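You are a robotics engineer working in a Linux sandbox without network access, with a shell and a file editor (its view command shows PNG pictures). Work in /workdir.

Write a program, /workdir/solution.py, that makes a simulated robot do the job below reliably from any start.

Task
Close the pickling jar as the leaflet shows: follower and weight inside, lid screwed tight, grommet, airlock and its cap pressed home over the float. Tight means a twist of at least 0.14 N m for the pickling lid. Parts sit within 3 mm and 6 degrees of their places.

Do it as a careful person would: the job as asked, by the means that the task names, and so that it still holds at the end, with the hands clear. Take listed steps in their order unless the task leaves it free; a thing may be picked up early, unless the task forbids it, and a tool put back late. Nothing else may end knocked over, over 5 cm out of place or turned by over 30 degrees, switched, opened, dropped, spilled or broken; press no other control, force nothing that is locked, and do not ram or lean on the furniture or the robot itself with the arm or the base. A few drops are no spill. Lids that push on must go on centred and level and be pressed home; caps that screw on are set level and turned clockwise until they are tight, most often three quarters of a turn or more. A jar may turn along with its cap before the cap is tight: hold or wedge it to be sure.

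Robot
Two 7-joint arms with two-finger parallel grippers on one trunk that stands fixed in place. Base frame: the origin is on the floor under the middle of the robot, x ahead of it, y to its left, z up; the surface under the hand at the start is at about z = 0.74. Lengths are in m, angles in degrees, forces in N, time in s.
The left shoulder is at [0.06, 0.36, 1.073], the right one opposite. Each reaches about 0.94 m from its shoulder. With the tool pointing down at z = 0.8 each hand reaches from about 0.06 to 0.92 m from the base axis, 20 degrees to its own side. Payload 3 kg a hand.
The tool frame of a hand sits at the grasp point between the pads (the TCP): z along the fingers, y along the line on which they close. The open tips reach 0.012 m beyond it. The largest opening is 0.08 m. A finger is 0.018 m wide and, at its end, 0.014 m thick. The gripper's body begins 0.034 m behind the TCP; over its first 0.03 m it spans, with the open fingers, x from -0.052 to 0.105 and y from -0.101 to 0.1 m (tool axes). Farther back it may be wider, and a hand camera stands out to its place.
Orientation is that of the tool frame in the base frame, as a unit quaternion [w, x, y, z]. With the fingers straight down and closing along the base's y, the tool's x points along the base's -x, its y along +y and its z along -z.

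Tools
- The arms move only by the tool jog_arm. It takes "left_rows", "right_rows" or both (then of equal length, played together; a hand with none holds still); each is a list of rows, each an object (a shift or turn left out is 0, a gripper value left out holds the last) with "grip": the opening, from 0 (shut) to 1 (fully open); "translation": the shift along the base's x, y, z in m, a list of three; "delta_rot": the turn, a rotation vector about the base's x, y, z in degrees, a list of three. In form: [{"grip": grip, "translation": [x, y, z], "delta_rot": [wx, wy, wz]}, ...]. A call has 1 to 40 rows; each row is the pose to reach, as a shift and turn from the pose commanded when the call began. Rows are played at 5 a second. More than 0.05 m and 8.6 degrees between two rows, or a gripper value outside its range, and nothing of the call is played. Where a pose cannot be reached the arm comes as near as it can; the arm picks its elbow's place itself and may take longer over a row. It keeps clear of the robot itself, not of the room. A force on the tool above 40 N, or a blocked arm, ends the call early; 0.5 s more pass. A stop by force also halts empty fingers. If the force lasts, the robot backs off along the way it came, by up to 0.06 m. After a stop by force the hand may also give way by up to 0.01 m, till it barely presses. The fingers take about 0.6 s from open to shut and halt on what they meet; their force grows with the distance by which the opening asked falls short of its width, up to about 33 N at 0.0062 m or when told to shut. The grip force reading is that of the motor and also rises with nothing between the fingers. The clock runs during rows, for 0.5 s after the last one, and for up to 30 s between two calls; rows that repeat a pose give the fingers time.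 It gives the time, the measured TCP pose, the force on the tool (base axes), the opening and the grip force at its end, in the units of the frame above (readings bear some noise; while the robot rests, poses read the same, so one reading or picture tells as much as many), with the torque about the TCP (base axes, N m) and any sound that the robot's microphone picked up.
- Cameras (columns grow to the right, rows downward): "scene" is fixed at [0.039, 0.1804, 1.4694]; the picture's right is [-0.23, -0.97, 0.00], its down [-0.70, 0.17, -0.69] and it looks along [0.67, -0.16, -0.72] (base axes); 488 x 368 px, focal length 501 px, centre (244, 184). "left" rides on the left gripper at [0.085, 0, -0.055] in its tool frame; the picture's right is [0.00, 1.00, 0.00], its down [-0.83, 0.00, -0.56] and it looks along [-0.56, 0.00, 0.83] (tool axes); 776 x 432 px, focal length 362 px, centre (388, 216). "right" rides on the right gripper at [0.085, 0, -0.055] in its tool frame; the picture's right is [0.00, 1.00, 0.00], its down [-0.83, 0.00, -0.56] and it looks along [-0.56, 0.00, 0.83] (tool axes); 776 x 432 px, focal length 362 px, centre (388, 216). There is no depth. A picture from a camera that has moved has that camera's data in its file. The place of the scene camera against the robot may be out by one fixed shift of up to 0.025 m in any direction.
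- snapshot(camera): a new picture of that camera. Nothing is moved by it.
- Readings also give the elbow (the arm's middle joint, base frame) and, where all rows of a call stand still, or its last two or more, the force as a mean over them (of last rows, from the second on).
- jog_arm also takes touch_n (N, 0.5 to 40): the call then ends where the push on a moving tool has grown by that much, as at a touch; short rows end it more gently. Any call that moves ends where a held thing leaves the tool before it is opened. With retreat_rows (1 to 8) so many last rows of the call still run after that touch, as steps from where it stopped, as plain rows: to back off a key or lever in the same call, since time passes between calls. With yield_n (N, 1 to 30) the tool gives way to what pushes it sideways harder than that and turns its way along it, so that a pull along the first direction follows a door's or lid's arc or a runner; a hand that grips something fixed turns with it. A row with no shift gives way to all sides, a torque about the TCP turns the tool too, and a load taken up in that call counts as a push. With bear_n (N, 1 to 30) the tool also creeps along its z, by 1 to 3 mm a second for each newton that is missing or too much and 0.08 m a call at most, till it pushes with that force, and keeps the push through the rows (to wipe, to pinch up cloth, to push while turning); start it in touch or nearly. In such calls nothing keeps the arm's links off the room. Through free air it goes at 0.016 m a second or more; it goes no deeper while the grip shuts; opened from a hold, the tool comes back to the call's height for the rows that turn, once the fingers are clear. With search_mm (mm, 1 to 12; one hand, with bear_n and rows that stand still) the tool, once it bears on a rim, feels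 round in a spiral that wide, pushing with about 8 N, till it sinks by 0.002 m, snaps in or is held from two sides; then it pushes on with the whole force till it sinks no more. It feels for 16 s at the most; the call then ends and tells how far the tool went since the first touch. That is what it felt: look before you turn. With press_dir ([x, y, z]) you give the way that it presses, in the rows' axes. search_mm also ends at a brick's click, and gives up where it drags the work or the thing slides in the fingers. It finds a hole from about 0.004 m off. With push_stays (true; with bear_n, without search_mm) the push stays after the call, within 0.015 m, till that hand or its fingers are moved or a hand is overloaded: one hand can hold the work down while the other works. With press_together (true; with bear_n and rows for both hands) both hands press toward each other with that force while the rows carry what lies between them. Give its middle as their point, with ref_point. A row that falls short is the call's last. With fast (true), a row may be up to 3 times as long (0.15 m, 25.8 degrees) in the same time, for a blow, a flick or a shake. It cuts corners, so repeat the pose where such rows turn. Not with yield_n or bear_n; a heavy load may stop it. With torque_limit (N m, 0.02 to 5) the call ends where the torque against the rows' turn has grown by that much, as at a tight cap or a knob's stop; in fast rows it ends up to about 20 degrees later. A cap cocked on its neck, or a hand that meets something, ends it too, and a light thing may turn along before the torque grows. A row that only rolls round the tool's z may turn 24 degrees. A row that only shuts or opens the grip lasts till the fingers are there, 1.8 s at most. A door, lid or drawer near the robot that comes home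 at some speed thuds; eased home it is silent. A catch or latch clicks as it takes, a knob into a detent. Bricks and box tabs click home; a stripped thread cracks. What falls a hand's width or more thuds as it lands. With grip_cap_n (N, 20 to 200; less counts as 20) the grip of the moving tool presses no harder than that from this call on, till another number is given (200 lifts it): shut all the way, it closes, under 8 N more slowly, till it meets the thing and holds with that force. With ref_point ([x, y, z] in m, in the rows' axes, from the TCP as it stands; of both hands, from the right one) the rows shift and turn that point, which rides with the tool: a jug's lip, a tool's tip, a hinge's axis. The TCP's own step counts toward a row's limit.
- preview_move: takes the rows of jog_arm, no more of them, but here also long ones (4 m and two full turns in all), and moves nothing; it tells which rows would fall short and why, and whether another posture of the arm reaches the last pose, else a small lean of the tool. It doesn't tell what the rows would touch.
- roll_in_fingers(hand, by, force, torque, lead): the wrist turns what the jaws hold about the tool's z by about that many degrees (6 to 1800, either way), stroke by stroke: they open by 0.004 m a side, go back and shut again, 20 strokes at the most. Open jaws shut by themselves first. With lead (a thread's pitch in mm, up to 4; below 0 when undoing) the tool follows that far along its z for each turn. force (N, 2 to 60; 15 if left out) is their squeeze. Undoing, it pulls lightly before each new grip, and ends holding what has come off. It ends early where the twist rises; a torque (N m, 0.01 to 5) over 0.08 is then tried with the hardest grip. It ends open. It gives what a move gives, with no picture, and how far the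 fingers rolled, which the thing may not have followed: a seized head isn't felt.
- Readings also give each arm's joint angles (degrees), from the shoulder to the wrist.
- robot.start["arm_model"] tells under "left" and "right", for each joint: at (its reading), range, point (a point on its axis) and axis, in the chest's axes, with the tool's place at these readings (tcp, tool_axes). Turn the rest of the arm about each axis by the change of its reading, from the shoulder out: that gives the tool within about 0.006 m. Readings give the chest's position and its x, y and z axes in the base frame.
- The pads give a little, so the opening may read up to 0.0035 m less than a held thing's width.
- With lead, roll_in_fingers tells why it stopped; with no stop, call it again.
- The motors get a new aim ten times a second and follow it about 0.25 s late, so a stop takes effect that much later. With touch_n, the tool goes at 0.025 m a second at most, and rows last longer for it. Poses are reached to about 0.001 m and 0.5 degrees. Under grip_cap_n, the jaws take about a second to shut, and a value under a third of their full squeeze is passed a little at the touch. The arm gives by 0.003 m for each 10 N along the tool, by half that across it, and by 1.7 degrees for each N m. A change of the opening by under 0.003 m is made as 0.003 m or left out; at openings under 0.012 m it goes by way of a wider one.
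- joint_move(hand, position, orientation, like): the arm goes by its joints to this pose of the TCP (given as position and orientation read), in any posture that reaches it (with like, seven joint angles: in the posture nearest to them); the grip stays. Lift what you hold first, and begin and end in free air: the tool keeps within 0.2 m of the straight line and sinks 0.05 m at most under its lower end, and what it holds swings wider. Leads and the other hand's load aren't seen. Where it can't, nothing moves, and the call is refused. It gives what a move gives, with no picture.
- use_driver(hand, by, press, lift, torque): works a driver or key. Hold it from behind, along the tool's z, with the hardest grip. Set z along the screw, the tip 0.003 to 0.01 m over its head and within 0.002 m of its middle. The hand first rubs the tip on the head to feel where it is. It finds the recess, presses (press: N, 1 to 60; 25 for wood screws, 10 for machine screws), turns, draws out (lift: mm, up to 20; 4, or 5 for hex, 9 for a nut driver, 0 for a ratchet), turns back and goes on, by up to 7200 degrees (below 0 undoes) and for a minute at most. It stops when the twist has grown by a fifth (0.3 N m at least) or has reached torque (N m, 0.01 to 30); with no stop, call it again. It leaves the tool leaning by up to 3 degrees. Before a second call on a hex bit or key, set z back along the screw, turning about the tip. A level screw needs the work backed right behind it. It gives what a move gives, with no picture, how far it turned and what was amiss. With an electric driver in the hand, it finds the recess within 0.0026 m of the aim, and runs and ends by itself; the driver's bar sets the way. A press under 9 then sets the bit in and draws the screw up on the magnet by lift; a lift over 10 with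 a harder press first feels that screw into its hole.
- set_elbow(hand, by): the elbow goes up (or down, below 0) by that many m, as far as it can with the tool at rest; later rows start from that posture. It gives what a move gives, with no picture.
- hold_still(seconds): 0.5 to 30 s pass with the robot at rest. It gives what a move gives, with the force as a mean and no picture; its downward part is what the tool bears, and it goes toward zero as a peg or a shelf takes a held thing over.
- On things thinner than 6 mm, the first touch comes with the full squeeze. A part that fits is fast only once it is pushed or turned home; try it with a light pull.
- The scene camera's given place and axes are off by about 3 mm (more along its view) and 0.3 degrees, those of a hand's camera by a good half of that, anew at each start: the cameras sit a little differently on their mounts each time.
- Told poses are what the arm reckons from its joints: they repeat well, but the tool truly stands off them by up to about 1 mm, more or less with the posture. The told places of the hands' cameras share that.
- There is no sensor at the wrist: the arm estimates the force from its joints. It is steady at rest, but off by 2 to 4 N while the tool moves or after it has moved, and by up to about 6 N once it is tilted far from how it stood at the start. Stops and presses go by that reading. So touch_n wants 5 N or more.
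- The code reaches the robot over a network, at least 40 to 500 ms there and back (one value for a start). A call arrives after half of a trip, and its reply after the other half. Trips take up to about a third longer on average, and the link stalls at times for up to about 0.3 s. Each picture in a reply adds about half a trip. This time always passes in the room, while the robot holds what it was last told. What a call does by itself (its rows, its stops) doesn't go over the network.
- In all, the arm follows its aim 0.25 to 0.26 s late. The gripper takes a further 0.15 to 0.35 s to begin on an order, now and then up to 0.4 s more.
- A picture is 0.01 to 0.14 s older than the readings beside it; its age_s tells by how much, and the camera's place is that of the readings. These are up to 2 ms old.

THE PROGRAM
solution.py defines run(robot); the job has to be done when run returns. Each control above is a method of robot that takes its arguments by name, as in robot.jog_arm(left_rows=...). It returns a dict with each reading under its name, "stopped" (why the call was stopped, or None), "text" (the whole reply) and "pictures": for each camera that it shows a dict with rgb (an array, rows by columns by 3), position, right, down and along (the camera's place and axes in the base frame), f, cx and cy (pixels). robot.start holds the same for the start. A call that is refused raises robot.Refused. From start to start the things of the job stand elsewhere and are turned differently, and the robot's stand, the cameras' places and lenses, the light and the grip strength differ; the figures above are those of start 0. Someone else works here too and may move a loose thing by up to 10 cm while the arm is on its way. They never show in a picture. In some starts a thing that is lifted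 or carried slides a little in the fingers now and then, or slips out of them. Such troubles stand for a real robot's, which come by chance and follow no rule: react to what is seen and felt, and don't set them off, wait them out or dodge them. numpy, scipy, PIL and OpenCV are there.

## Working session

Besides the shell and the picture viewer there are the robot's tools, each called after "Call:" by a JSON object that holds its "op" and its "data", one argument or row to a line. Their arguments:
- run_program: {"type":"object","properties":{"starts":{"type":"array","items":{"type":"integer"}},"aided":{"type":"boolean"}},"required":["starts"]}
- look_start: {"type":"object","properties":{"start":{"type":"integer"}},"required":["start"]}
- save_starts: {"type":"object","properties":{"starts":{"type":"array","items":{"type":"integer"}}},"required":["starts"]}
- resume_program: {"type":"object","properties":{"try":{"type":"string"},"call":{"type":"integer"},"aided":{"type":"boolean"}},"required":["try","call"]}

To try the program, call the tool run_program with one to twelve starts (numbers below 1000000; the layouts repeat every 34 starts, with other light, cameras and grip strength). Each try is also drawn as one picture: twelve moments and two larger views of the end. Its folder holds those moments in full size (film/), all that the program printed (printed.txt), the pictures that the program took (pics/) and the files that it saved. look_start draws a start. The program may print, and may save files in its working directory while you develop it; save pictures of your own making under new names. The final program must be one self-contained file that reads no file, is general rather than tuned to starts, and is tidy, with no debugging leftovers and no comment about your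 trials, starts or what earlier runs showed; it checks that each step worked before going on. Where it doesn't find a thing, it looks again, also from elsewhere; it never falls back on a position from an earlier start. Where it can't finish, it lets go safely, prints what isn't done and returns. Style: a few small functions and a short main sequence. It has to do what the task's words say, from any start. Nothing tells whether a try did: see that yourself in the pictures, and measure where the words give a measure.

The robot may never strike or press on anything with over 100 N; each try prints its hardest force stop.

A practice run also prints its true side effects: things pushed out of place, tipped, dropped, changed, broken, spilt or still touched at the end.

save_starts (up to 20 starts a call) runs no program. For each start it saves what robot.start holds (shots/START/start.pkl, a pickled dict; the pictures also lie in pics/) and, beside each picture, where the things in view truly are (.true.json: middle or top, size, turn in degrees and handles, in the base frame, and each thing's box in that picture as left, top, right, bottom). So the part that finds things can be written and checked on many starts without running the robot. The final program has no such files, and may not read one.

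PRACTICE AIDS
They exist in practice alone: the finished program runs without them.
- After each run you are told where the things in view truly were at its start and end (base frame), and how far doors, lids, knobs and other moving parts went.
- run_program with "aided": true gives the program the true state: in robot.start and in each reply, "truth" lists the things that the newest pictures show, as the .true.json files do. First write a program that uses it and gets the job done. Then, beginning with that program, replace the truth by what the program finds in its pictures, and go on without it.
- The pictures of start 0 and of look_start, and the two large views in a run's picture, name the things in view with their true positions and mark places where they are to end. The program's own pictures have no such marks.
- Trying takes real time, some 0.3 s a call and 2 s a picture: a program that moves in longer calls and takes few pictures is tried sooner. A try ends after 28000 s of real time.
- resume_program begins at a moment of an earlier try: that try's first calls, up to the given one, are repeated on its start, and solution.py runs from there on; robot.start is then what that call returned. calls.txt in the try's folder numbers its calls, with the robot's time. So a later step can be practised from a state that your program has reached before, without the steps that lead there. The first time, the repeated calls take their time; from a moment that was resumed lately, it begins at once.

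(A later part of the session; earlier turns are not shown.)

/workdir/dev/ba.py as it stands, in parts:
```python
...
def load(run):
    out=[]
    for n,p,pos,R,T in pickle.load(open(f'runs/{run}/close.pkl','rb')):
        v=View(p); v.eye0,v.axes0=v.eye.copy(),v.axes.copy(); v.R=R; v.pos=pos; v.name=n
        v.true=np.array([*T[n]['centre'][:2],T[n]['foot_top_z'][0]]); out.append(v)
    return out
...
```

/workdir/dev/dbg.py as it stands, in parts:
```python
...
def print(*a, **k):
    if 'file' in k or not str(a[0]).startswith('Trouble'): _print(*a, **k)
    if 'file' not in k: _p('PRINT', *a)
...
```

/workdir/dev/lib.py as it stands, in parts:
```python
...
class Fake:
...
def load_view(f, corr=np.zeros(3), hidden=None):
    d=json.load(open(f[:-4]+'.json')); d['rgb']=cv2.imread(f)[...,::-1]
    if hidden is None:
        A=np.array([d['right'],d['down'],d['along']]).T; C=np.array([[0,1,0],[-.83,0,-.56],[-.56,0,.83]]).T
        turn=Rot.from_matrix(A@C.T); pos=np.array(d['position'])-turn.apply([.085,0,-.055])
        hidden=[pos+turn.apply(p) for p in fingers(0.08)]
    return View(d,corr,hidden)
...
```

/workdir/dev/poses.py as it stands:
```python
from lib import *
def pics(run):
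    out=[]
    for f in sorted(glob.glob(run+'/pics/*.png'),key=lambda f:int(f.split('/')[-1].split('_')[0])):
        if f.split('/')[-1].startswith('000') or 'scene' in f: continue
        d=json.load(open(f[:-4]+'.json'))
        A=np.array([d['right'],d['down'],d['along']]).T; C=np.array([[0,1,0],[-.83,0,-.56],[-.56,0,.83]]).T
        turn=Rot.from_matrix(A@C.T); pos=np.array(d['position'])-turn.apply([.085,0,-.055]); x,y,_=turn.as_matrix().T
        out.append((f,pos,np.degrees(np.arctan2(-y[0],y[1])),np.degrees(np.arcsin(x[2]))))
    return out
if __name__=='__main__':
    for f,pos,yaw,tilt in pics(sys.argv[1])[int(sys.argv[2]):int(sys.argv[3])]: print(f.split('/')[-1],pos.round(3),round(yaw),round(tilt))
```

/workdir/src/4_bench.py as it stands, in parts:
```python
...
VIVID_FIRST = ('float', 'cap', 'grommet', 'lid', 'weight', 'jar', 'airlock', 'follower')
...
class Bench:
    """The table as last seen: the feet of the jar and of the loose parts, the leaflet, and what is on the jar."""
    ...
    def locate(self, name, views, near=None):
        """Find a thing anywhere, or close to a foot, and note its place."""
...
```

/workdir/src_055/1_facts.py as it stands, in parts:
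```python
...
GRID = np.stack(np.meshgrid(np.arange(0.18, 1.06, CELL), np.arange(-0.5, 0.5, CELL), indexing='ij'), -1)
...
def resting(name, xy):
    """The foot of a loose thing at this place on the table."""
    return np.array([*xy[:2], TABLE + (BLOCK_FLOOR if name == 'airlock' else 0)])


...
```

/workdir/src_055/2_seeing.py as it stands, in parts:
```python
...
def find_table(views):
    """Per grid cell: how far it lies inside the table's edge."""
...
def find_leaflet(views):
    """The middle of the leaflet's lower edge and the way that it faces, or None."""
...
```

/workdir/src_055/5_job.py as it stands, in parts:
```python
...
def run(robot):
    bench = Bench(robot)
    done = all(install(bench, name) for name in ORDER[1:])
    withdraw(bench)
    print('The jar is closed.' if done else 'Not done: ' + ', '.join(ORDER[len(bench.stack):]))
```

```bash
cd /workdir/dev && cat > scenes.py <<'E'
"""Benches built from the first survey of real runs."""
from poses import *
import os
def scene(run):
    s=int(run.split('start')[-1]); b=Bench(Fake(s)); P=pics(run)[:4]
    views=[load_view(f) for f,*_ in P]
    b.inland,b.leaflet=find_table(views),find_leaflet(views)
    ok=all([b.locate(n,views) for n in VIVID_FIRST])
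    b.block=resting('block',b.feet['airlock'])
    return dict(inland=b.inland,leaflet=b.leaflet,feet=b.feet,block=b.block,ok=ok)
def bench_of(layout_or_run):
    d=pickle.load(open(f'/workdir/dev/scenes/{layout_or_run}.pkl','rb')); b=Bench(Fake(int(str(layout_or_run).split('start')[-1])))
    b.inland,b.leaflet,b.feet,b.block=d['inland'],d['leaflet'],dict(d['feet']),d['block']
    return b
if __name__=='__main__':
    os.makedirs('/workdir/dev/scenes',exist_ok=True)
    runs={int(r.split('start')[-1])%34:r for r in sorted(glob.glob('/workdir/runs/049_*')+glob.glob('/workdir/runs/05[345]_*'))}
    for k in sorted(runs)[int(sys.argv[1])::2]:
        d=scene(runs[k]); pickle.dump(d,open(f'/workdir/dev/scenes/{k}.pkl','wb'))
        c=GRID[d['inland']>0]; print(k,runs[k][-12:],d['ok'],'table x',c[:,0].min().round(2),c[:,0].max().round(2),'y',c[:,1].min().round(2),c[:,1].max().round(2),flush=True)
E
(timeout 550 python3 scenes.py 0 & timeout 550 python3 scenes.py 1; wait) | sort -n
```

```text
0 054_start170 True table x 0.31 1.06 y -0.5 0.19
1 053_start137 True table x 0.36 1.06 y -0.5 0.09
2 053_start138 True table x 0.31 1.06 y -0.5 0.29
3 055_start207 True table x 0.31 1.06 y -0.5 0.19
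4 053_start140 True table x 0.36 1.06 y -0.5 0.14
5 053_start141 True table x 0.26 1.06 y -0.5 0.09
6 049_start108 True table x 0.25 1.06 y -0.5 0.09
7 053_start143 True table x 0.26 1.06 y -0.5 0.24
8 055_start212 True table x 0.36 1.06 y -0.5 0.19
9 053_start145 True table x 0.31 1.06 y -0.5 0.24
10 055_start214 True table x 0.41 1.06 y -0.5 0.14
11 049_start113 True table x 0.31 1.06 y -0.5 0.24
12 055_start216 True table x 0.3 1.06 y -0.5 0.24
13 055_start217 True table x 0.41 1.06 y -0.5 0.09
14 053_start150 True table x 0.31 1.06 y -0.5 0.19
15 053_start151 True table x 0.31 1.06 y -0.5 0.24
16 055_start220 True table x 0.26 1.06 y -0.5 0.19
17 054_start153 True table x 0.26 1.06 y -0.5 0.19
18 054_start154 True table x 0.36 1.06 y -0.5 0.19
19 054_start155 True table x 0.26 1.06 y -0.5 0.19
20 055_start224 True table x 0.31 1.06 y -0.5 0.24
21 054_start157 True table x 0.2 1.06 y -0.5 0.24
22 054_start158 True table x 0.41 1.06 y -0.36 0.29
23 054_start159 True table x 0.26 1.06 y -0.5 0.25
24 055_start228 True table x 0.36 1.06 y -0.5 0.14
25 055_start229 True table x 0.31 1.06 y -0.5 0.24
26 054_start162 True table x 0.26 1.06 y -0.5 0.19
27 053_start163 True table x 0.3 1.06 y -0.5 0.19
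28 055_start232 True table x 0.36 1.06 y -0.5 0.24
29 055_start233 True table x 0.41 1.06 y -0.41 0.14
30 054_start166 True table x 0.26 1.06 y -0.5 0.14
31 054_start167 True table x 0.36 1.06 y -0.5 0.09
32 049_start134 True table x 0.41 1.06 y -0.5 0.19
33 055_start237 True table x 0.31 1.06 y -0.5 0.24
```

```bash
cd /workdir; ls; wc -l src/*.py; cat mk.sh; cat src/1_facts.py
```

```text
__pycache__
dev
mk.sh
pics
runs
shots
solution.py
src
src_040
src_048
src_049
src_053
src_054
src_055
src_old
start0
v
  103 src/1_facts.py
  209 src/2_seeing.py
  192 src/3_moving.py
  243 src/4_bench.py
  368 src/5_job.py
 1115 total
#!/bin/bash
cd /workdir; cat src/[0-9]_*.py > solution.py; [ "$1" = final ] || cat dev/dbg.py >> solution.py; python3 -m py_compile solution.py
"""Close the pickling jar: follower, weight, lid, grommet, airlock, float and cap, in the leaflet's order."""
import copy
from collections import namedtuple
from functools import cache
from itertools import product

import cv2
import numpy as np
from scipy.optimize import minimize
from scipy.spatial.transform import Rotation as Rot

TABLE = 0.74
TRAVEL = 1.03
UP = np.array([0.0, 0.0, 1.0])

# Every part is a solid of revolution; lengths in this table are in mm.
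# profile: its (radius, height) corners. colour: ranges of hue, saturation and brightness against the table.
# grip: its width, and the height at which it is held. base: the part that it is lined up with.
# mouth, seat: the height of its foot over the table as it begins to go in, and when it is in place.
Part = namedtuple('Part', 'profile colour grip base mouth seat')
PARTS = dict(
    jar=Part([(0, 0), (42, 2), (42, 89), (40.5, 93), (38.4, 96.6), (33, 101.5), (27, 105.5), (27.05, 140),
              (23.65, 140), (23.65, 108), (0, 108)],
             ((20, 52), (0.13, 9), (-9, 9)), (57.5, 131), None, 0, 0),
    follower=Part([(0, 0), (21, 0), (21.85, 3.2), (6, 3.2), (6, 28.5), (4.5, 30), (0, 30)],
                  ((-180, 180), (0, 0.06), (0.05, 9)), (12, 26), 'jar', 140, 108),
    weight=Part([(6.7, 0), (19, 0), (21, 2), (21, 16), (19, 18), (8.7, 18), (6.7, 16)],
                ((172, 195), (0.13, 9), (-9, 9)), (42, 16), 'follower', 140, 111.3),
    lid=Part([(27.5, 0), (30.7, 0), (30, 16.3), (12.2, 16.3), (12, 22.1), (8.7, 22.1), (8, 13), (27.5, 13)],
             ((152, 174), (0.13, 9), (-9, 0.1)), (62, 12), 'jar', 140, 127),
    grommet=Part([(4.5, 0), (7, 0), (8, 1), (8, 8), (13.05, 8), (13.05, 17), (12, 18), (6, 18), (4.5, 16.5)],
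                 ((-52, -22), (0.42, 9), (-9, 9)), (26, 16), 'lid', 149, 141),
    airlock=Part([(0, 0), (4.5, 0), (4.5, 16.2), (17, 16.2), (17, 66), (14.5, 66), (14.5, 19), (4, 19), (4, 57),
                  (3, 58), (0, 58)],
                 ((115, 170), (0.045, 0.22), (0, 9)), (34, 54), 'grommet', 159, 143),
    float=Part([(7.8, 0), (10.08, 0), (10.08, 29), (9, 30), (0, 30), (0, 28), (7.8, 28)],
               ((-100, -65), (0.45, 9), (-9, 9)), (20, 28), 'airlock', 209, 174),
    cap=Part([(17.8, 0), (20.5, 0), (20.5, 11.5), (19.5, 12.5), (0, 12.5), (0, 9), (17.8, 9)],
             ((-18, 12), (0.45, 9), (-9, 9)), (41, 11), 'airlock', 209, 200))
ORDER = list(PARTS)
# The angles from upright at which a fallen part comes to rest.
LEANS = dict(follower=[123], weight=[90], lid=[90, 180], grommet=[54, 90, 180], airlock=[90], float=[90, 180],
             cap=[90, 180])
PUSH_FITS = ['grommet', 'airlock', 'cap']
PITCH = 0.0042  # of the lid's thread
RIM = 2 / 3  # a part with more than this share of its way still to go stands on the rim
BLOCK_RADIUS, BLOCK_HEIGHT, BLOCK_FLOOR = 0.043, 0.02, 0.004  # the block that the airlock stands in
LEAFLET_WIDTH, LEAFLET_HEIGHT, LEAFLET_LEAN = 0.42, 0.265, 30
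TABLE_COLOUR = ((55, 85), (0.17, 0.34), (-9, 9))
PAPER_COLOUR = ((-180, 180), (0, 0.08), (-0.1, 9))

# The stretch of table that is searched, as a grid of cells.
CELL = 0.003
GRID = np.stack(np.meshgrid(np.arange(0.18, 1.06, CELL), np.arange(-0.5, 0.5, CELL), indexing='ij'), -1)


class Trouble(Exception):
    """A step did not work."""


class Refusal(Trouble):
    """The robot did not take an order."""


def size(name):
    """A part's radius and height in m."""
    return np.max(PARTS[name].profile, 0) / 1000


def bulk(name):
    """The radius and height of upright cylinders that together enclose a part."""
    return dict(jar=[(0.042, 0.1), (0.028, 0.14)], lid=[(0.0307, 0.0163), (0.0122, 0.0221)]).get(name, [size(name)])


def underside(name, lean):
    """How far a part reaches below its foot when it leans by this angle."""
    return np.max(np.array(PARTS[name].profile) @ [abs(np.sin(np.radians(lean))), -np.cos(np.radians(lean))]) / 1000


def entry(name):
    """How far a part goes in, from the mouth to its seat."""
    return (PARTS[name].mouth - PARTS[name].seat) / 1000


def resting(name, xy):
    """The foot of a loose thing at this place on the table."""
    return np.array([*xy[:2], TABLE + (BLOCK_FLOOR if name == 'airlock' else 0)])


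def level(height):
    """The search grid as points at this height."""
    return np.dstack([GRID, np.full(GRID.shape[:2], height)])


def apart(a, b):
    """The distance between places, seen from above."""
    return np.linalg.norm(a[..., :2] - b[..., :2], axis=-1)


def unit(vector):
    return vector / np.linalg.norm(vector)
```

```bash
cd /workdir; cat src/2_*.py
```

```text
# ---------------------------------------------------------------- seeing

def sample(image, pixels):
    """The image's values at an array of (column, row) places; zero outside it."""
    flat = np.float32(pixels).reshape(-1, pixels.shape[-2], 2)
    return cv2.remap(image, flat, None, cv2.INTER_LINEAR).reshape(*pixels.shape[:-1], *image.shape[2:])


class View:
    """A hand camera's picture, with its colours and edges."""

    def __init__(self, picture, correction, hidden):
        self.eye = np.array(picture['position'], float) + correction
        self.axes = np.array([picture[key] for key in ('right', 'down', 'along')], float).T
        self.focal, self.centre = picture['f'], np.array([picture['cx'], picture['cy']]) - 0.5
        rgb = cv2.GaussianBlur(np.float32(picture['rgb']), (0, 0), 0.7)
        lab = cv2.cvtColor(rgb / 255, cv2.COLOR_RGB2Lab)
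        gx, gy = (cv2.Scharr(lab, -1, dx, 1 - dx, scale=1 / 32) for dx in (1, 0))
        self.gradients = np.dstack([(gx * gx).sum(2), (gx * gy).sum(2), (gy * gy).sum(2)])
        # The purple table serves as the reference for white balance and brightness.
        r, g, b = np.moveaxis(np.log(rgb + 8), -1, 0)
        tones = np.dstack([r - g, b - g, (r + g + b) / 3])
        purple = r + b - 2 * g > 0.17
        table = np.median(tones[purple], 0) if purple.mean() > 0.03 else np.array([0.1, 0.21, 4.8])
        u, v, self.light = np.moveaxis(tones - table + [0.09, 0.23, 0], -1, 0)
        self.hue, self.saturation = np.degrees(np.arctan2(v, u)), np.hypot(u, v)
        self.open = np.ones(g.shape, np.float32)
        for points in hidden:
            cv2.fillConvexPoly(self.open, self.hull(points), 0)

    def project(self, points):
        local = (points - self.eye) @ self.axes
        return self.centre + self.focal * local[..., :2] / np.maximum(local[..., 2:], 1e-3)

    def hull(self, points):
        return cv2.convexHull(np.int32(self.project(points).round()))

    def mask(self, colour):
        (h0, h1), (s0, s1), (l0, l1) = colour
        return self.open * (((self.hue - h0) % 360 <= h1 - h0) & (s0 <= self.saturation) & (self.saturation <= s1)
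                            & (l0 <= self.light) & (self.light <= l1))

    def plan(self, image, height):
        """The image as it lies on the search grid at this height."""
        return sample(image, self.project(level(height)))

    def edges(self, points, tangents):
        """How clearly an edge runs through each point along its tangent."""
        at = self.project(points)
        way = self.project(points + 1e-4 * tangents) - at
        u, v = np.moveaxis(way / (np.linalg.norm(way, axis=-1, keepdims=True) + 1e-9), -1, 0)
        xx, xy, yy = np.moveaxis(sample(self.gradients, at), -1, 0)
        across = np.maximum(v * v * xx - 2 * u * v * xy + u * u * yy, 0)
        return np.log1p(across / (1 + 4 * np.maximum(xx + yy - across, 0))) / 2


def share(views, colour, height):
    """Per grid cell at this height: the share of the views that show this colour there."""
    seen = sum(view.plan(view.open, height) for view in views)
    return sum(view.plan(view.mask(colour), height) for view in views) / np.maximum(seen, 1)


def peak(score):
    return GRID[np.unravel_index(score.argmax(), score.shape)], score.max()


def zone_mean(image, zone):
    return cv2.filter2D(image, -1, np.float32(zone) / zone.sum(), borderType=cv2.BORDER_CONSTANT)


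def ring_mean(image, inner, outer):
    k = np.arange(-int(outer / CELL) - 1, int(outer / CELL) + 2) * CELL
    radius = np.hypot(k, k[:, None])
    return zone_mean(image, (inner <= radius) & (radius <= outer))


def spot(name, views, height, allowed):
    """Where at this height the colour of a part fills a disc of its size best, and how well."""
    radius, colour = size(name)[0], share(views, PARTS[name].colour, height)
    score = ring_mean(colour, 0, 0.85 * radius) - 1.5 * ring_mean(colour, radius + 0.006, radius + 0.016)
    return peak(cv2.GaussianBlur(score, (0, 0), 1) * allowed)


def find_table(views):
    """Per grid cell: how far it lies inside the table's edge."""
    bare = cv2.erode(np.uint8(share(views, TABLE_COLOUR, TABLE) > 0.5), np.ones((5, 5)))
    patches, _ = cv2.findContours(bare, cv2.RETR_EXTERNAL, cv2.CHAIN_APPROX_SIMPLE)
    if not patches:
        raise Trouble('the table is not to be seen')
    top = cv2.fillConvexPoly(np.zeros_like(bare), cv2.convexHull(max(patches, key=cv2.contourArea)), 1)
    return cv2.distanceTransform(np.pad(top, 1), cv2.DIST_L2, 3)[1:-1, 1:-1] * CELL


def find_leaflet(views):
    """The middle of the leaflet's lower edge and the way that it faces, or None."""
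    paper, table = share(views, PAPER_COLOUR, TABLE), share(views, TABLE_COLOUR, TABLE)
    k = np.arange(-85, 86) * CELL
    leaflet, best = None, 0.3
    for angle in np.radians(np.arange(0, 360, 2)):
        ahead = k[:, None] * np.cos(angle) + k * np.sin(angle)
        aside = abs(k[:, None] * np.sin(angle) - k * np.cos(angle)) - LEAFLET_WIDTH / 2
        strip = abs(ahead + 0.012) < 0.012
        zones = (paper, strip & (aside < 0)), (table, (abs(ahead - 0.012) < 0.012) & (aside < 0)), \
            (table + 0.2, strip & (abs(aside - 0.015) < 0.015))
        score = np.prod([zone_mean(image, zone) for image, zone in zones], 0)
        if score.max() > best:
            edge, best = peak(score)
            leaflet = edge, np.array([np.cos(angle), np.sin(angle)])
    return leaflet


def outline(stack, eye):
    """Points on the edges that eye sees of a stack of parts, given as names and heights in mm, and their tangents."""
    profiles = [(np.array(PARTS[name].profile) + [0, height]) / 1000 for name, height in stack]
    points, tangents, solid = [], [], np.zeros((2200, 500), np.uint8)
    for corners in profiles:
        cv2.fillPoly(solid, [np.int32(corners * 1e4)], 1)
        for (r0, z0), (r, z), (r1, z1) in zip(np.roll(corners, 1, 0), corners, np.roll(corners, -1, 0)):
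            edge_on = abs(eye[2] - z) < 0.25 * np.hypot(*eye[:2]) and r < 0.95 * corners[:, 0].max()
            if r > 0 and not edge_on and abs(np.angle(complex(r1 - r, z1 - z) / complex(r - r0, z - z0))) > 0.7:
                a = np.linspace(0, 2 * np.pi, int(30 + 2500 * r), endpoint=False)
                points.append(np.c_[r * np.cos(a), r * np.sin(a), np.full(len(a), z)])
                tangents.append(np.c_[-np.sin(a), np.cos(a), np.zeros(len(a))])
            grazing = (r - (r1 - r) / (z1 - z) * (z - eye[2])) / np.hypot(*eye[:2]) if z1 > z + 0.003 else 2
            for a in np.arctan2(eye[1], eye[0]) + np.arccos(grazing) * np.array([1, -1]) if abs(grazing) < 1 else ():
                low, high = np.array([[r * np.cos(a), r * np.sin(a), z], [r1 * np.cos(a), r1 * np.sin(a), z1]])
                points.append(np.linspace(low, high, int((z1 - z) / 0.002) + 2)[1:-1])
                tangents.append(np.tile(unit(high - low), (len(points[-1]), 1)))
    points, tangents = np.vstack(points), np.vstack(tangents)
    rays = (eye - points) / np.linalg.norm(eye - points, axis=1, keepdims=True)
    x, y, z = np.moveaxis(points[:, None] + rays[:, None] * np.arange(0.001, 0.2, 0.001)[:, None], -1, 0)
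    seen = ~sample(cv2.erode(solid, np.ones((5, 5))), np.dstack([np.hypot(x, y), z]) * 1e4).any(1)
    return np.array([points[seen], tangents[seen]])


Match = namedtuple('Match', 'foot turn clarity colour extent')


def match(name, views, foot, spread, turn=Rot.identity(), squeeze=1.0, load=()):
    """Fit a part's edges to the views, searching by spread along its x, y, z (mm) and about its y (degrees)."""
    spread, pivot = np.array(spread, float), UP * PARTS[name].grip[1] / 1000
    pixel = 1000 * min(np.linalg.norm(view.eye - foot - pivot) / view.focal for view in views)
    steps, oval = np.array([1.5 * pixel, 1.5 * pixel, 2.5 * pixel, 3]), np.array([squeeze ** -0.3, squeeze, 1])

    def poses(shifts):
        turns = turn * Rot.from_euler('y', shifts[:, 3:], degrees=True)
        return foot + turn.apply(shifts[:, :3] / 1000 + pivot) - turns.apply(pivot), turns

    def outlines(shift):
        feet, turns = poses(shift[None])
        return [oval * outline([(name, 0), *load], turns[0].inv().apply(view.eye - feet[0]) / oval) for view in views]

    def scores(shifts):
        feet, turns = poses(shifts)
        axes = turns.inv().as_matrix()
        return np.mean([view.edges(feet[:, None] + points @ axes, tangents @ axes).mean(1)
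                        for view, (points, tangents) in zip(views, shapes)], 0)

    shapes = outlines(np.zeros(4))
    grid = np.stack(np.meshgrid(*[np.arange(-n, n + 1) for n in spread // steps]), -1).reshape(-1, 4) * steps
    rough = np.concatenate([scores(grid[i:i + 1000]) for i in range(0, len(grid), 1000)])
    best, free = grid[rough.argmax()], np.diag(steps)[spread > 0]
    shapes = outlines(best)
    simplex = np.vstack([np.zeros(len(free)), 0.6 * np.eye(len(free))])
    fine = minimize(lambda x: -scores((best + x @ free)[None])[0], simplex[0], method='Nelder-Mead',
                    options=dict(initial_simplex=simplex, xatol=0.02, fatol=1e-3))
    feet, turns = poses((best + fine.x @ free)[None])
    colours = [coloured(name, view, feet[0] + turns[0].apply(points)) for view, (points, _) in zip(views, shapes)]
    extent = sum(len(np.unique((points - UP * 0.001) // 0.004, axis=0)) for points, _ in shapes)
    return Match(feet[0], turns[0], -fine.fun, np.mean(colours), extent)


def clearest(fits, margin=0.0):
    """The clearest of several fits; the others have to beat the first by the margin."""
    fits = list(fits)
    return max(fits, key=lambda fit: fit.clarity + margin * (fit is fits[0]))


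def match_fallen(name, views, middle, last_axis):
    """Of all ways in which a part can stand or lie round this point, the one that explains the most edges."""
    radii, heights = np.transpose(PARTS[name].profile)
    heart, fits = UP * np.average(heights, weights=radii) / 1000, []
    for lean in [0, *LEANS[name]]:
        for heading in range(0, 360 if lean % 180 else 1, 15):
            turn = Rot.from_euler('yz', [lean, heading], degrees=True)
            spread = (7, 5, 7, 0) if lean % 180 else (5, 5, heights.max() / 2 + 3, 0)
            if turn.apply(UP)[:2] @ last_axis[:2] > -0.6:  # left on edge, it doesn't turn about by itself
                fits.append(match(name, views, middle - turn.apply(heart), spread, turn))
    chance = 0.45 * clearest(fits).clarity
    best = max(fits, key=lambda fit: (fit.clarity - chance) * fit.extent)
    axis = best.turn.apply(UP)
    top = best.foot + size(name)[1] * axis
    if name == 'float' and abs(axis[2]) < 0.5 and brightness(views, top, axis) < brightness(views, best.foot, -axis):
        return best._replace(foot=top, turn=best.turn * Rot.from_euler('y', 180, degrees=True))  # its open end is dark
    return best


def brightness(views, point, normal):
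    """How bright a point of a surface is in the view that faces it best."""
    view = max(views, key=lambda view: unit(view.eye - point) @ normal)
    return sample(view.light, view.project(point[None])).item()


def coloured(name, view, points):
    """The share of the picture round these points that has the part's colour."""
    inside = cv2.fillConvexPoly(np.zeros_like(view.open), view.hull(points), 1)
    return (inside * view.mask(PARTS[name].colour)).sum() / max((inside * view.open).sum(), 1)
```

```bash
cd /workdir; cat src/3_*.py
```

```text
# ---------------------------------------------------------------- moving

def attitude(yaw, tilt=0.0):
    """The tool pointing down, its camera looking along yaw; tilt raises the camera's side."""
    return Rot.from_euler('yz', [180 + tilt, yaw], degrees=True)


def box(x, y, z, step=0.012):
    sides = [np.linspace(low, high, int((high - low) / step) + 2) for low, high in (x, y, z)]
    return np.stack(np.meshgrid(*sides), -1).reshape(-1, 3)


@cache
def fingers(opening):
    """Points on the fingers in tool axes: tip and shank of each."""
    half = opening / 2
    tip = box((-0.01, 0.01), (half, half + 0.015), (-0.006, 0.013))
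    shank = np.vstack([tip[tip[:, 2] < 0], box((-0.012, 0.012), (half + 0.005, half + 0.034), (-0.034, -0.028))])
    return [piece * [1, side, 1] for side in (1, -1) for piece in (tip, shank)]


PAD, TIP = 0.0035, 0.0125  # the pads' middle and the finger tips, beyond the TCP
HAND = np.vstack([box((-0.023, 0.023), (-0.104, 0.104), (-0.045, -0.034)),
                  box((-0.034, 0.034), (-0.104, 0.104), (-0.125, -0.07), 0.02),
                  box((-0.054, -0.03), (-0.015, 0.015), (-0.082, -0.044), 0.02),
                  box((0.074, 0.112), (-0.015, 0.015), (-0.084, -0.047), 0.02)])
UPPER_ARM, FOREARM, STRETCH = 0.327, 0.393, 0.717
HUB = 0.207  # from the TCP back to the wrist's last joint

# A thing in the fingers: its foot in tool axes, the tool's tilt that sets it upright, and where it came from.
Hold = namedtuple('Hold', 'name offset tilt origin')


class Arm:
    """One arm: its readings, its moves and its camera."""

    def __init__(self, robot, side):
        start, model = robot.start, robot.start['arm_model'][side]
        self.robot, self.side = robot, side
        self.shoulder = np.array(start['chest position']) + np.array(model['point'][1]) @ start['chest axes']
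        self.pan, self.sense = np.sign([model['axis'][joint][2] for joint in (0, 6)])
        self.rolls = np.sort(self.sense * np.array(model['range'][6])) + [20, -20]
        self.sideways = 90 * np.sign(self.rolls.sum())
        self.correction, self.calibrated, self.hold, self.snaps = np.zeros(3), False, None, 0
        self.read(start)

    def bearing(self, point):
        return np.degrees(np.arctan2(point[1] - self.shoulder[1], point[0] - self.shoulder[0]))

    def read(self, reply):
        self.pos, self.twist = np.array(reply[self.side + '_position']), reply[self.side + '_wrist_torque'][2]
        self.width, self.pinch = reply[self.side + '_width'], reply[self.side + '_grasp_force']
        self.turn = Rot.from_quat(np.roll(reply[self.side + '_orientation'], -1))
        x, y, _ = self.turn.as_matrix().T
        wound = self.bearing(self.pos) + self.sense * reply[self.side + '_joint angles'][6]
        self.yaw = wound + (np.degrees(np.arctan2(-y[0], y[1])) - wound + 180) % 360 - 180
        self.tilt = np.degrees(np.arcsin(x[2]))

    def ask(self, control, **arguments):
        """Call the robot. Keeps count of the push fits that are heard to snap home or to pop apart."""
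        try:
            reply = getattr(self.robot, control)(**arguments)
        except self.robot.Refused as refusal:
            raise Refusal(refusal) from refusal
        if control != 'snapshot':
            self.read(reply)
        heard = reply.get('heard') or ''
        self.snaps += heard.count('snap') - heard.count('pop')
        if self.hold and ('left the tool' in (reply.get('stopped') or '') or 'thud' in heard):
            name, self.hold = self.hold.name, None
            raise Trouble(f'the {name} slipped out of the fingers')
        return reply

    def jog(self, rows, **options):
        """Play rows. Returns why they were stopped, if they were."""
        return self.ask('jog_arm', **{self.side + '_rows': rows}, **options)['stopped']

    def move(self, pos, yaw=None, tilt=None, opening=None, step=0.03, dwell=0, **options):
        """Go straight to a pose. Returns why the move was stopped, if it was."""
        begin = np.array([self.yaw, self.tilt])
        turn = np.array([0 if yaw is None else yaw - self.yaw, 0 if tilt is None else tilt - self.tilt])
        shift = np.array(pos) - self.pos
        count = int(max(np.linalg.norm(shift) / step, np.linalg.norm(turn) / 7.5)) + 1
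        if count + dwell > 40:
            return (self.move(self.pos + shift / 2, *(begin + turn / 2), opening, step, **options)
                    or self.move(pos, *(begin + turn), opening, step, dwell, **options))
        grip = {} if opening is None else {'grip': min(opening / 0.08, 1.0)}
        rows = [{'translation': list(t * shift), **grip,
                 'delta_rot': list((attitude(*(begin + t * turn)) * self.turn.inv()).as_rotvec(degrees=True))}
                for t in np.arange(1, count + 1) / count]
        return self.jog(rows + rows[-1:] * dwell, **options)

    def go(self, pos, *turn, **options):
        """A move that has to arrive without meeting anything."""
        if self.move(pos, *turn, **options) or np.linalg.norm(self.pos - pos) > 0.02:
            raise Trouble(f'the {self.side} hand did not get to its place')

    def rise(self, height, **options):
        if self.pos[2] < height - 0.005 and self.move([*self.pos[:2], height], **options):
            raise Trouble(f'the {self.side} hand cannot rise')

    def travel(self, pos, yaw, tilt=0.0, opening=None):
        """Go up, across and warily down to a pose. A short way above the jar's height needs no climb."""
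        short = apart(pos, self.pos) < 0.06 and min(pos[2], self.pos[2]) > TABLE + size('jar')[1]
        height = max(pos[2], self.pos[2] if short else TRAVEL)
        self.rise(height)
        self.go([*pos[:2], height], yaw, tilt, opening)
        if pos[2] < height - 0.002:
            self.go(pos, yaw, tilt, step=0.02, touch_n=15)

    def lower(self, pos, yaw, tilt, approach=0.012):
        """Come down in shrinking steps, each of which takes out the error of the last. True if it got there."""
        for height in (approach, 0.5 * approach, 0.2 * approach, 0):
            if self.move(pos + UP * height, yaw, tilt, step=0.005, touch_n=7):
                return False
        return np.linalg.norm(self.pos - pos) < 0.004

    def swing(self, pos, yaw, tilt=0.0):
        """Go high over the table by the joints, which also raises an elbow that has crept aside."""
        self.rise(TRAVEL)
        if self.pos[2] < TRAVEL + 0.04:
            self.go(self.pos + 0.06 * (UP + unit(self.shoulder - self.pos)))
        bearing, orientation = self.bearing(pos), np.roll(attitude(yaw, tilt).as_quat(), 1)
        try:
            stopped = self.ask('joint_move', hand=self.side, position=list(pos), orientation=list(orientation),
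                               like=[self.pan * bearing, 0, 0, 110, 0, 70, self.sense * (yaw - bearing)])['stopped']
        except Refusal:
            stopped = self.move(pos, yaw, tilt)
        if stopped:
            raise Trouble(f'the {self.side} hand met something on its way')

    def face(self, point, yaw, tilt):
        """Swing toward a point, staying well within reach."""
        way = (point - self.shoulder) * [1, 1, 0]
        hub = self.shoulder + way * min(1, 0.55 / np.linalg.norm(way)) + (HUB + 0.02) * UP
        self.swing(hub + attitude(yaw, tilt).apply(HUB * UP), yaw, tilt)

    def park(self):
        home = self.shoulder + [0.19, 0.06 * np.sign(self.shoulder[1]), 0.23]
        if np.linalg.norm(self.pos - home) > 0.02:
            self.swing(home, 0)

    def grip(self, opening, force=200):
        self.jog([{'grip': min(opening / 0.08, 1.0)}] * 2, grip_cap_n=force)

    def let_go(self):
        self.hold = None
        self.grip(self.width + 0.014)
        self.rise(self.pos[2] + 0.035, step=0.008)

    def placing(self, foot, yaw):
        """The pose in which the held thing is at this foot: as upright as the hand can tilt, or on edge if upturned."""
        name, offset, upright, _ = self.hold
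        for tilt in np.linspace(upright - np.sign(upright) * (92 if abs(upright) > 140 else 0), 0, 100):
            pos = UP * underside(name, upright - tilt) - attitude(yaw, tilt).apply(offset)
            if pos[2] + attitude(yaw, tilt).apply(HAND)[:, 2].min() > 0.002:
                break
        return foot + pos, yaw, tilt

    def look(self):
        self.ask('hold_still', seconds=0.5)
        picture = self.ask('snapshot', camera=self.side)['pictures'][self.side]
        hidden = [self.pos + self.turn.apply(piece) for piece in fingers(self.width)]
        return View(picture, self.turn.apply(self.correction), hidden)

    def joints(self, pos, along):
        """The wrist and the raised elbow for a tool that points along this way."""
        hub, elbow = pos - HUB * along, self.shoulder
        for _ in range(2):
            wrist = hub + 0.088 * unit(elbow - hub - along * ((elbow - hub) @ along))
            way, span = unit(self.shoulder - wrist), np.linalg.norm(self.shoulder - wrist)
            ahead = min((FOREARM ** 2 - UPPER_ARM ** 2 + span ** 2) / (2 * span), FOREARM)
            elbow = wrist + ahead * way + unit(UP - way * way[2]) * np.sqrt(FOREARM ** 2 - ahead ** 2)
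        return wrist, elbow

    def slack(self, pos, along=-UP):
        """How much farther the arm could stretch and the wrist bend back, at this pose and on the way down to it."""
        wrists = [self.joints(np.array([*pos[:2], z]), along)[0] for z in (pos[2], TRAVEL)]
        bend = (pos - HUB * along - wrists[0]) @ unit((pos - self.shoulder) * [1, 1, 0]) + 0.03
        return min(STRETCH - np.linalg.norm(wrists - self.shoulder, axis=1).max(), bend)

    def balls(self, pos, along):
        """Middles and radii of balls that fill the wrist and the forearm, which bulge on the inner side."""
        wrist, elbow = self.joints(pos, along)
        back = unit(elbow - wrist)
        inner = unit(np.cross(back, along)) * np.sign(self.shoulder[1])
        middles = [*(pos - np.outer([0.15, HUB, HUB + 0.04], along)), wrist + 0.04 * inner, wrist + 0.08 * inner,
                   wrist + 0.06 * back + 0.085 * inner, wrist + 0.12 * back + 0.085 * inner]
        radii = np.r_[0.05, 0.05, 0.065, 0.06, 0.06, 0.045, 0.045, [0.065] * 9]
        return np.vstack([middles, np.linspace(wrist, elbow, 9)]), radii
```

```bash
cd /workdir; cat src/4_*.py
```

```text
# ---------------------------------------------------------------- knowing where things are, and planning

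ROOM = 0.005  # the room that a hand should have on all sides
TILTS = (0, 12, 20, 25, 30, 38, -12, -20)
STATIONS = ([((0.40, 0.02, 1.2), -15, 10), ((0.42, 0.04, 1.2), -90, 22), ((0.64, 0.02, 1.17), -90, 22),
             ((0.62, 0.15, 1.17), -140, 15)],
            [((0.45, -0.1, 1.15), -110, 30), ((0.7, 0.15, 1.12), -60, 15), ((0.45, 0.2, 1.15), -30, 20)])
VIVID_FIRST = ('float', 'cap', 'grommet', 'lid', 'weight', 'jar', 'airlock', 'follower')

Grasp = namedtuple('Grasp', 'gap arm yaw tilt')


def opening_for(name):
    return PARTS[name].grip[0] / 1000 + 0.016


def skew(yaw, axis):
    """How far the line on which the fingers close is from square to this axis."""
    return abs(attitude(yaw).apply([0, 1, 0]) @ axis)


def grasp_point(name, foot, yaw, tilt):
    """The TCP for holding an upright thing; a tilted pad is raised by what its corner dips."""
    dip = 0.009 * (np.cos(np.radians(tilt)) + abs(np.sin(np.radians(tilt))) - 1)
    return foot + UP * (PARTS[name].grip[1] / 1000 + dip) - attitude(yaw, tilt).apply(UP * PAD)


class Bench:
    """The table as last seen: the feet of the jar and of the loose parts, the leaflet, and what is on the jar."""

    def __init__(self, robot):
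        self.arms = [Arm(robot, 'left'), Arm(robot, 'right')]
        self.arm, self.stack, self.feet, self.fallen = self.arms[0], ['jar'], {}, {}
        self.leaflet = self.block = self.inland = self.handled = None

    def use(self, arm):
        """Give the table to this arm."""
        for other in self.arms:
            if other is not arm:
                other.park()
        self.arm = arm
        return arm

    def seat(self, name):
        return self.feet['jar'] + UP * PARTS[name].seat / 1000

    def snaps(self):
        return sum(arm.snaps for arm in self.arms)

    def survey(self):
        """Look over the whole table, from more places if something is missing. Returns the views."""
        held = {arm.hold.name: arm.hold.origin for arm in self.arms if arm.hold}
        wanted = [name for name in VIVID_FIRST if name not in self.stack[1:] and name not in held]
        arm, views, before = self.use(self.arms[0]), [], self.feet
        arm.rise(TRAVEL)
        if not arm.hold:
            arm.grip(0.08)
        for stations in STATIONS:
            for station in stations:
                arm.swing(*station)
                views.append(arm.look())
            self.inland, self.leaflet, self.feet = find_table(views), find_leaflet(views) or self.leaflet, dict(held)
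            if all([self.locate(name, views) for name in wanted]) and self.leaflet:
                break
        if 'airlock' in self.feet and 'airlock' not in held:
            self.block = resting('block', self.feet['airlock'])
        if 'jar' not in self.feet:
            self.feet = before
            raise Trouble('the jar is not to be seen')
        return views

    def locate(self, name, views, near=None):
        """Find a thing anywhere, or close to a foot, and note its place."""
        height = TABLE + size(name)[1] * dict(follower=0.1, jar=0.5).get(name, 0.75)
        foot = resting(name, spot(name, views, height, self.vacant())[0]) if near is None else near
        search = 35 if near is None and name == 'jar' else 12
        loads = self.loads() if name == 'jar' else [()]
        seen = clearest(match(name, views, foot, (search, search, 0, 0), load=load) for load in loads)
        found = seen.clarity > (0.25 if search > 12 else 0.36) and (name == 'jar' or seen.colour > 0.2)
        if found:
            self.feet[name] = seen.foot
        return found

    def seek(self, name, views):
        """The middle of a part that may lie anywhere, also on top of other things."""
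        middle, best = None, 0.1
        propped = np.any([apart(GRID, base) < radius for base, radius, _ in self.columns(name)], 0)
        for height in TABLE + np.arange(0.005, 0.22, 0.005):
            in_sight = sum(view.plan(view.open, height) for view in views) > min(len(views) - 0.5, 2.5)
            no_picture = self.leaflet_gap(level(height)) > min(0.7 * (height - TABLE), 0.04)
            xy, score = spot(name, views, height, in_sight & no_picture & (propped | (height < TABLE + 0.042)))
            if score > best:
                middle, best = np.r_[xy, height], score
        if middle is None:
            raise Trouble(f'the {name} is not to be found')
        return middle

    def loads(self):
        """What the jar may bear: the parts in place, without or with the next one, which may stand proud."""
        fixed = [(name, PARTS[name].seat) for name in self.stack[1:]]
        return [fixed] + [[*fixed, (name, PARTS[name].seat + proud)]
                          for name in ORDER[len(self.stack):][:1] for proud in (0, 3, 6)]

    def vacant(self):
        """The grid cells on which nothing is known to stand."""
        taken = [apart(GRID, foot) < size(name)[0] + 0.005 for name, foot in self.feet.items()]
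        return ~np.any([*taken, self.leaflet_gap(level(TABLE)) < 0.005], 0)

    def leaflet_gap(self, points):
        if not self.leaflet:
            return np.ones(points.shape[:-1])
        edge, facing = self.leaflet
        offset, height, lean = points[..., :2] - edge, points[..., 2] - TABLE, np.radians(LEAFLET_LEAN)
        return np.max([offset @ facing * np.cos(lean) + height * np.sin(lean), height - LEAFLET_HEIGHT,
                       abs(offset @ [-facing[1], facing[0]]) - LEAFLET_WIDTH / 2], 0)

    def columns(self, name):
        """All but the named thing as upright cylinders: foot, radius, height."""
        feet = {other: foot for other, foot in self.feet.items() if other not in (name, *self.stack)}
        feet.update({other: self.seat(other) for other in self.stack if name != 'jar'})
        things = [(foot, *column) for other, foot in feet.items() for column in bulk(other)]
        return things + ([] if self.block is None else [(self.block, BLOCK_RADIUS, BLOCK_HEIGHT)])

    def floor(self, name, point):
        """The height of what lies under a point of the named thing."""
        tops = [base[2] + height for base, radius, height in self.columns(name) if apart(base, point) < radius]
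        return max([TABLE] + [top for top in tops if top < point[2]])

    def room(self, name, foot):
        """The room round a thing's own body at this foot."""
        gaps = [apart(foot, base) - radius for base, radius, _ in self.columns(name)]
        return min(self.leaflet_gap(foot), *gaps) - size(name)[0]

    def gap(self, name, foot, arm, yaw, tilt):
        """The least room round the hand and arm as they hold the thing there; below 0 if that can't be."""
        pos, turn = grasp_point(name, foot, yaw, tilt), attitude(yaw, tilt)
        slack = arm.slack(pos, turn.apply(UP))
        if slack < 0:
            return slack
        hand = pos + turn.apply(np.vstack([HAND, *fingers(opening_for(name))]))
        balls, radii = arm.balls(pos, turn.apply(UP))
        points, gaps = np.vstack([hand, balls]), []
        for base, radius, height in self.columns(name):
            out, over = apart(points, base) - radius, points[:, 2] - base[2] - height
            gaps.append(np.where((out > 0) & (over > 0), np.hypot(out, over), np.maximum(out, over)))
        gaps = np.min([*gaps, self.leaflet_gap(points)], 0) - np.r_[np.zeros(len(hand)), radii]
        return min(slack, gaps.min(), hand[:len(HAND), 2].min() - TABLE, (balls[:, 2] - radii).min() - TABLE)

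    def grasps(self, name, foot, arms, tilts=(0,)):
        """All ways to grip a thing across its axis."""
        for tilt, arm in product(tilts, arms):
            rolls = arm.rolls if abs(tilt) < 45 else arm.sideways + np.array([-36, 37])  # the wrist's limits
            for yaw in arm.bearing(foot) + np.arange(*rolls, 9):
                if name not in self.fallen or skew(yaw, self.fallen[name]) < 0.4:
                    yield Grasp(self.gap(name, foot, arm, yaw, tilt), arm, yaw, tilt)

    def best_grasp(self, name, arms, tilts=(0,)):
        """The roomiest grasp; of like ones that with the arm in use, and with the least roll and tilt."""
        def merit(grasp):
            roll = grasp.yaw - grasp.arm.bearing(self.feet[name])
            return (min(grasp.gap, 0.015) + 0.02 * min(grasp.gap, 0.04) + 0.003 * (grasp.arm is self.arm)
                    - 1e-5 * abs(roll) - 1e-4 * abs(grasp.tilt))
        return max(self.grasps(name, self.feet[name], arms, tilts), key=merit)

    def reaching(self, room):
        """The arms that can work over the jar with the tool upright and with this much reach to spare."""
        return [arm for arm in self.arms if arm.slack(self.seat('lid')) > room]

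    def builders(self):
        """The arms to work over the jar with, that in use first."""
        arms = self.reaching(ROOM) or self.reaching(0)
        if not arms:
            raise Trouble('the jar is out of reach')
        return sorted(arms, key=lambda arm: arm is not self.arm)

    def imagine(self, **changes):
        other = copy.copy(self)
        vars(other).update(changes)
        return other

    def hindrance(self, name, room=ROOM):
        """At a thing's turn: 0 if it can be used where it stands, 1 if it has to be moved first, else 2."""
        then = self.imagine(stack=ORDER[:max(ORDER.index(name), 1)])

        def fits(arms, tilts):
            return any(grasp.gap > room for grasp in then.grasps(name, self.feet[name], arms, tilts))

        if name in self.fallen:
            return 0 if fits(self.arms, TILTS) else 2
        if self.reaching(room) if name == 'jar' else fits(self.reaching(ROOM), (0,)):
            return 0
        return 1 if name != 'airlock' and fits(self.arms, TILTS) else 2

    def places(self, name, origin):
        """The free places for a thing, from its origin outward."""
        if name == 'airlock':
            return [resting(name, self.block)]
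        cells = np.vstack([origin[:2], GRID[::5, ::5][self.inland[::5, ::5] > size(name)[0] + 0.03]])
        cells = cells[np.argsort(apart(cells, origin))][:150 if name == 'jar' else None]
        return (resting(name, xy) for xy in cells if self.room(name, resting(name, xy)) > 2 * ROOM)

    def clearing(self, name, arm):
        """The place ahead of the arm that lies farthest from all things and from the table's edge."""
        cells, inland = level(TABLE)[::5, ::5].reshape(-1, 3), self.inland[::5, ::5].ravel()
        rooms = [min(self.room(name, foot), 2 * arm.slack(foot)) if inside and abs(arm.bearing(foot)) < 45 else -1
                 for foot, inside in zip(cells, inland)]
        return cells[np.argmax(np.minimum(rooms, inland - size(name)[0]))]

    def landing(self, name, foot, arm, yaw, tilt):
        """A roomy yaw, near this one if can be, at which the arm can leave the thing at this foot, or None."""
        gaps = {grasp.yaw: grasp.gap for grasp in self.grasps(name, foot, [arm], [tilt])}
        end = max(gaps, key=lambda option: min(gaps[option], 4 * ROOM) - 1e-5 * abs(option - yaw))
        if name == 'jar':  # it is carried just over the table
            path = zip(np.linspace(self.feet[name], foot, 8)[1:], np.linspace(yaw, end, 8)[1:])
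            if any(min(self.room(name, at), self.gap(name, at, arm, turn, tilt)) < ROOM for at, turn in path):
                return None
        return end if gaps[end] > ROOM else None

    def plan_shift(self, target, room):
        """A move that eases the target and hinders nothing else: the thing, its grasp, its new foot and yaw."""
        grade = self.hindrance(target)
        if not grade:
            return None
        grades = {name: self.hindrance(name) for name in self.feet}
        for name in sorted(self.feet, key=lambda name: apart(self.feet[name], self.feet[target]) + (name == 'jar')):
            if not self.worth_moving(name, target, grade, room):
                continue
            grasp = self.best_grasp(name, self.arms, TILTS)
            for foot in self.places(name, self.feet[name]) if grasp.gap > ROOM else ():
                moved = self.imagine(feet={**self.feet, name: foot})
                if moved.hindrance(target, room) < grade:
                    yaw = self.landing(name, foot, *grasp[1:])
                    if yaw is not None and all(moved.hindrance(other) <= grades[other] for other in grades):
                        return name, grasp, foot, yaw
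        return None

    def worth_moving(self, name, target, grade, room):
        if name == 'jar':
            return ('grommet' not in self.stack or 'airlock' in self.feet) and (target == 'jar' or grade == 2)
        without = self.imagine(feet={other: foot for other, foot in self.feet.items() if other != name})
        return name != 'airlock' and (name == target or without.hindrance(target, room) < grade)
```

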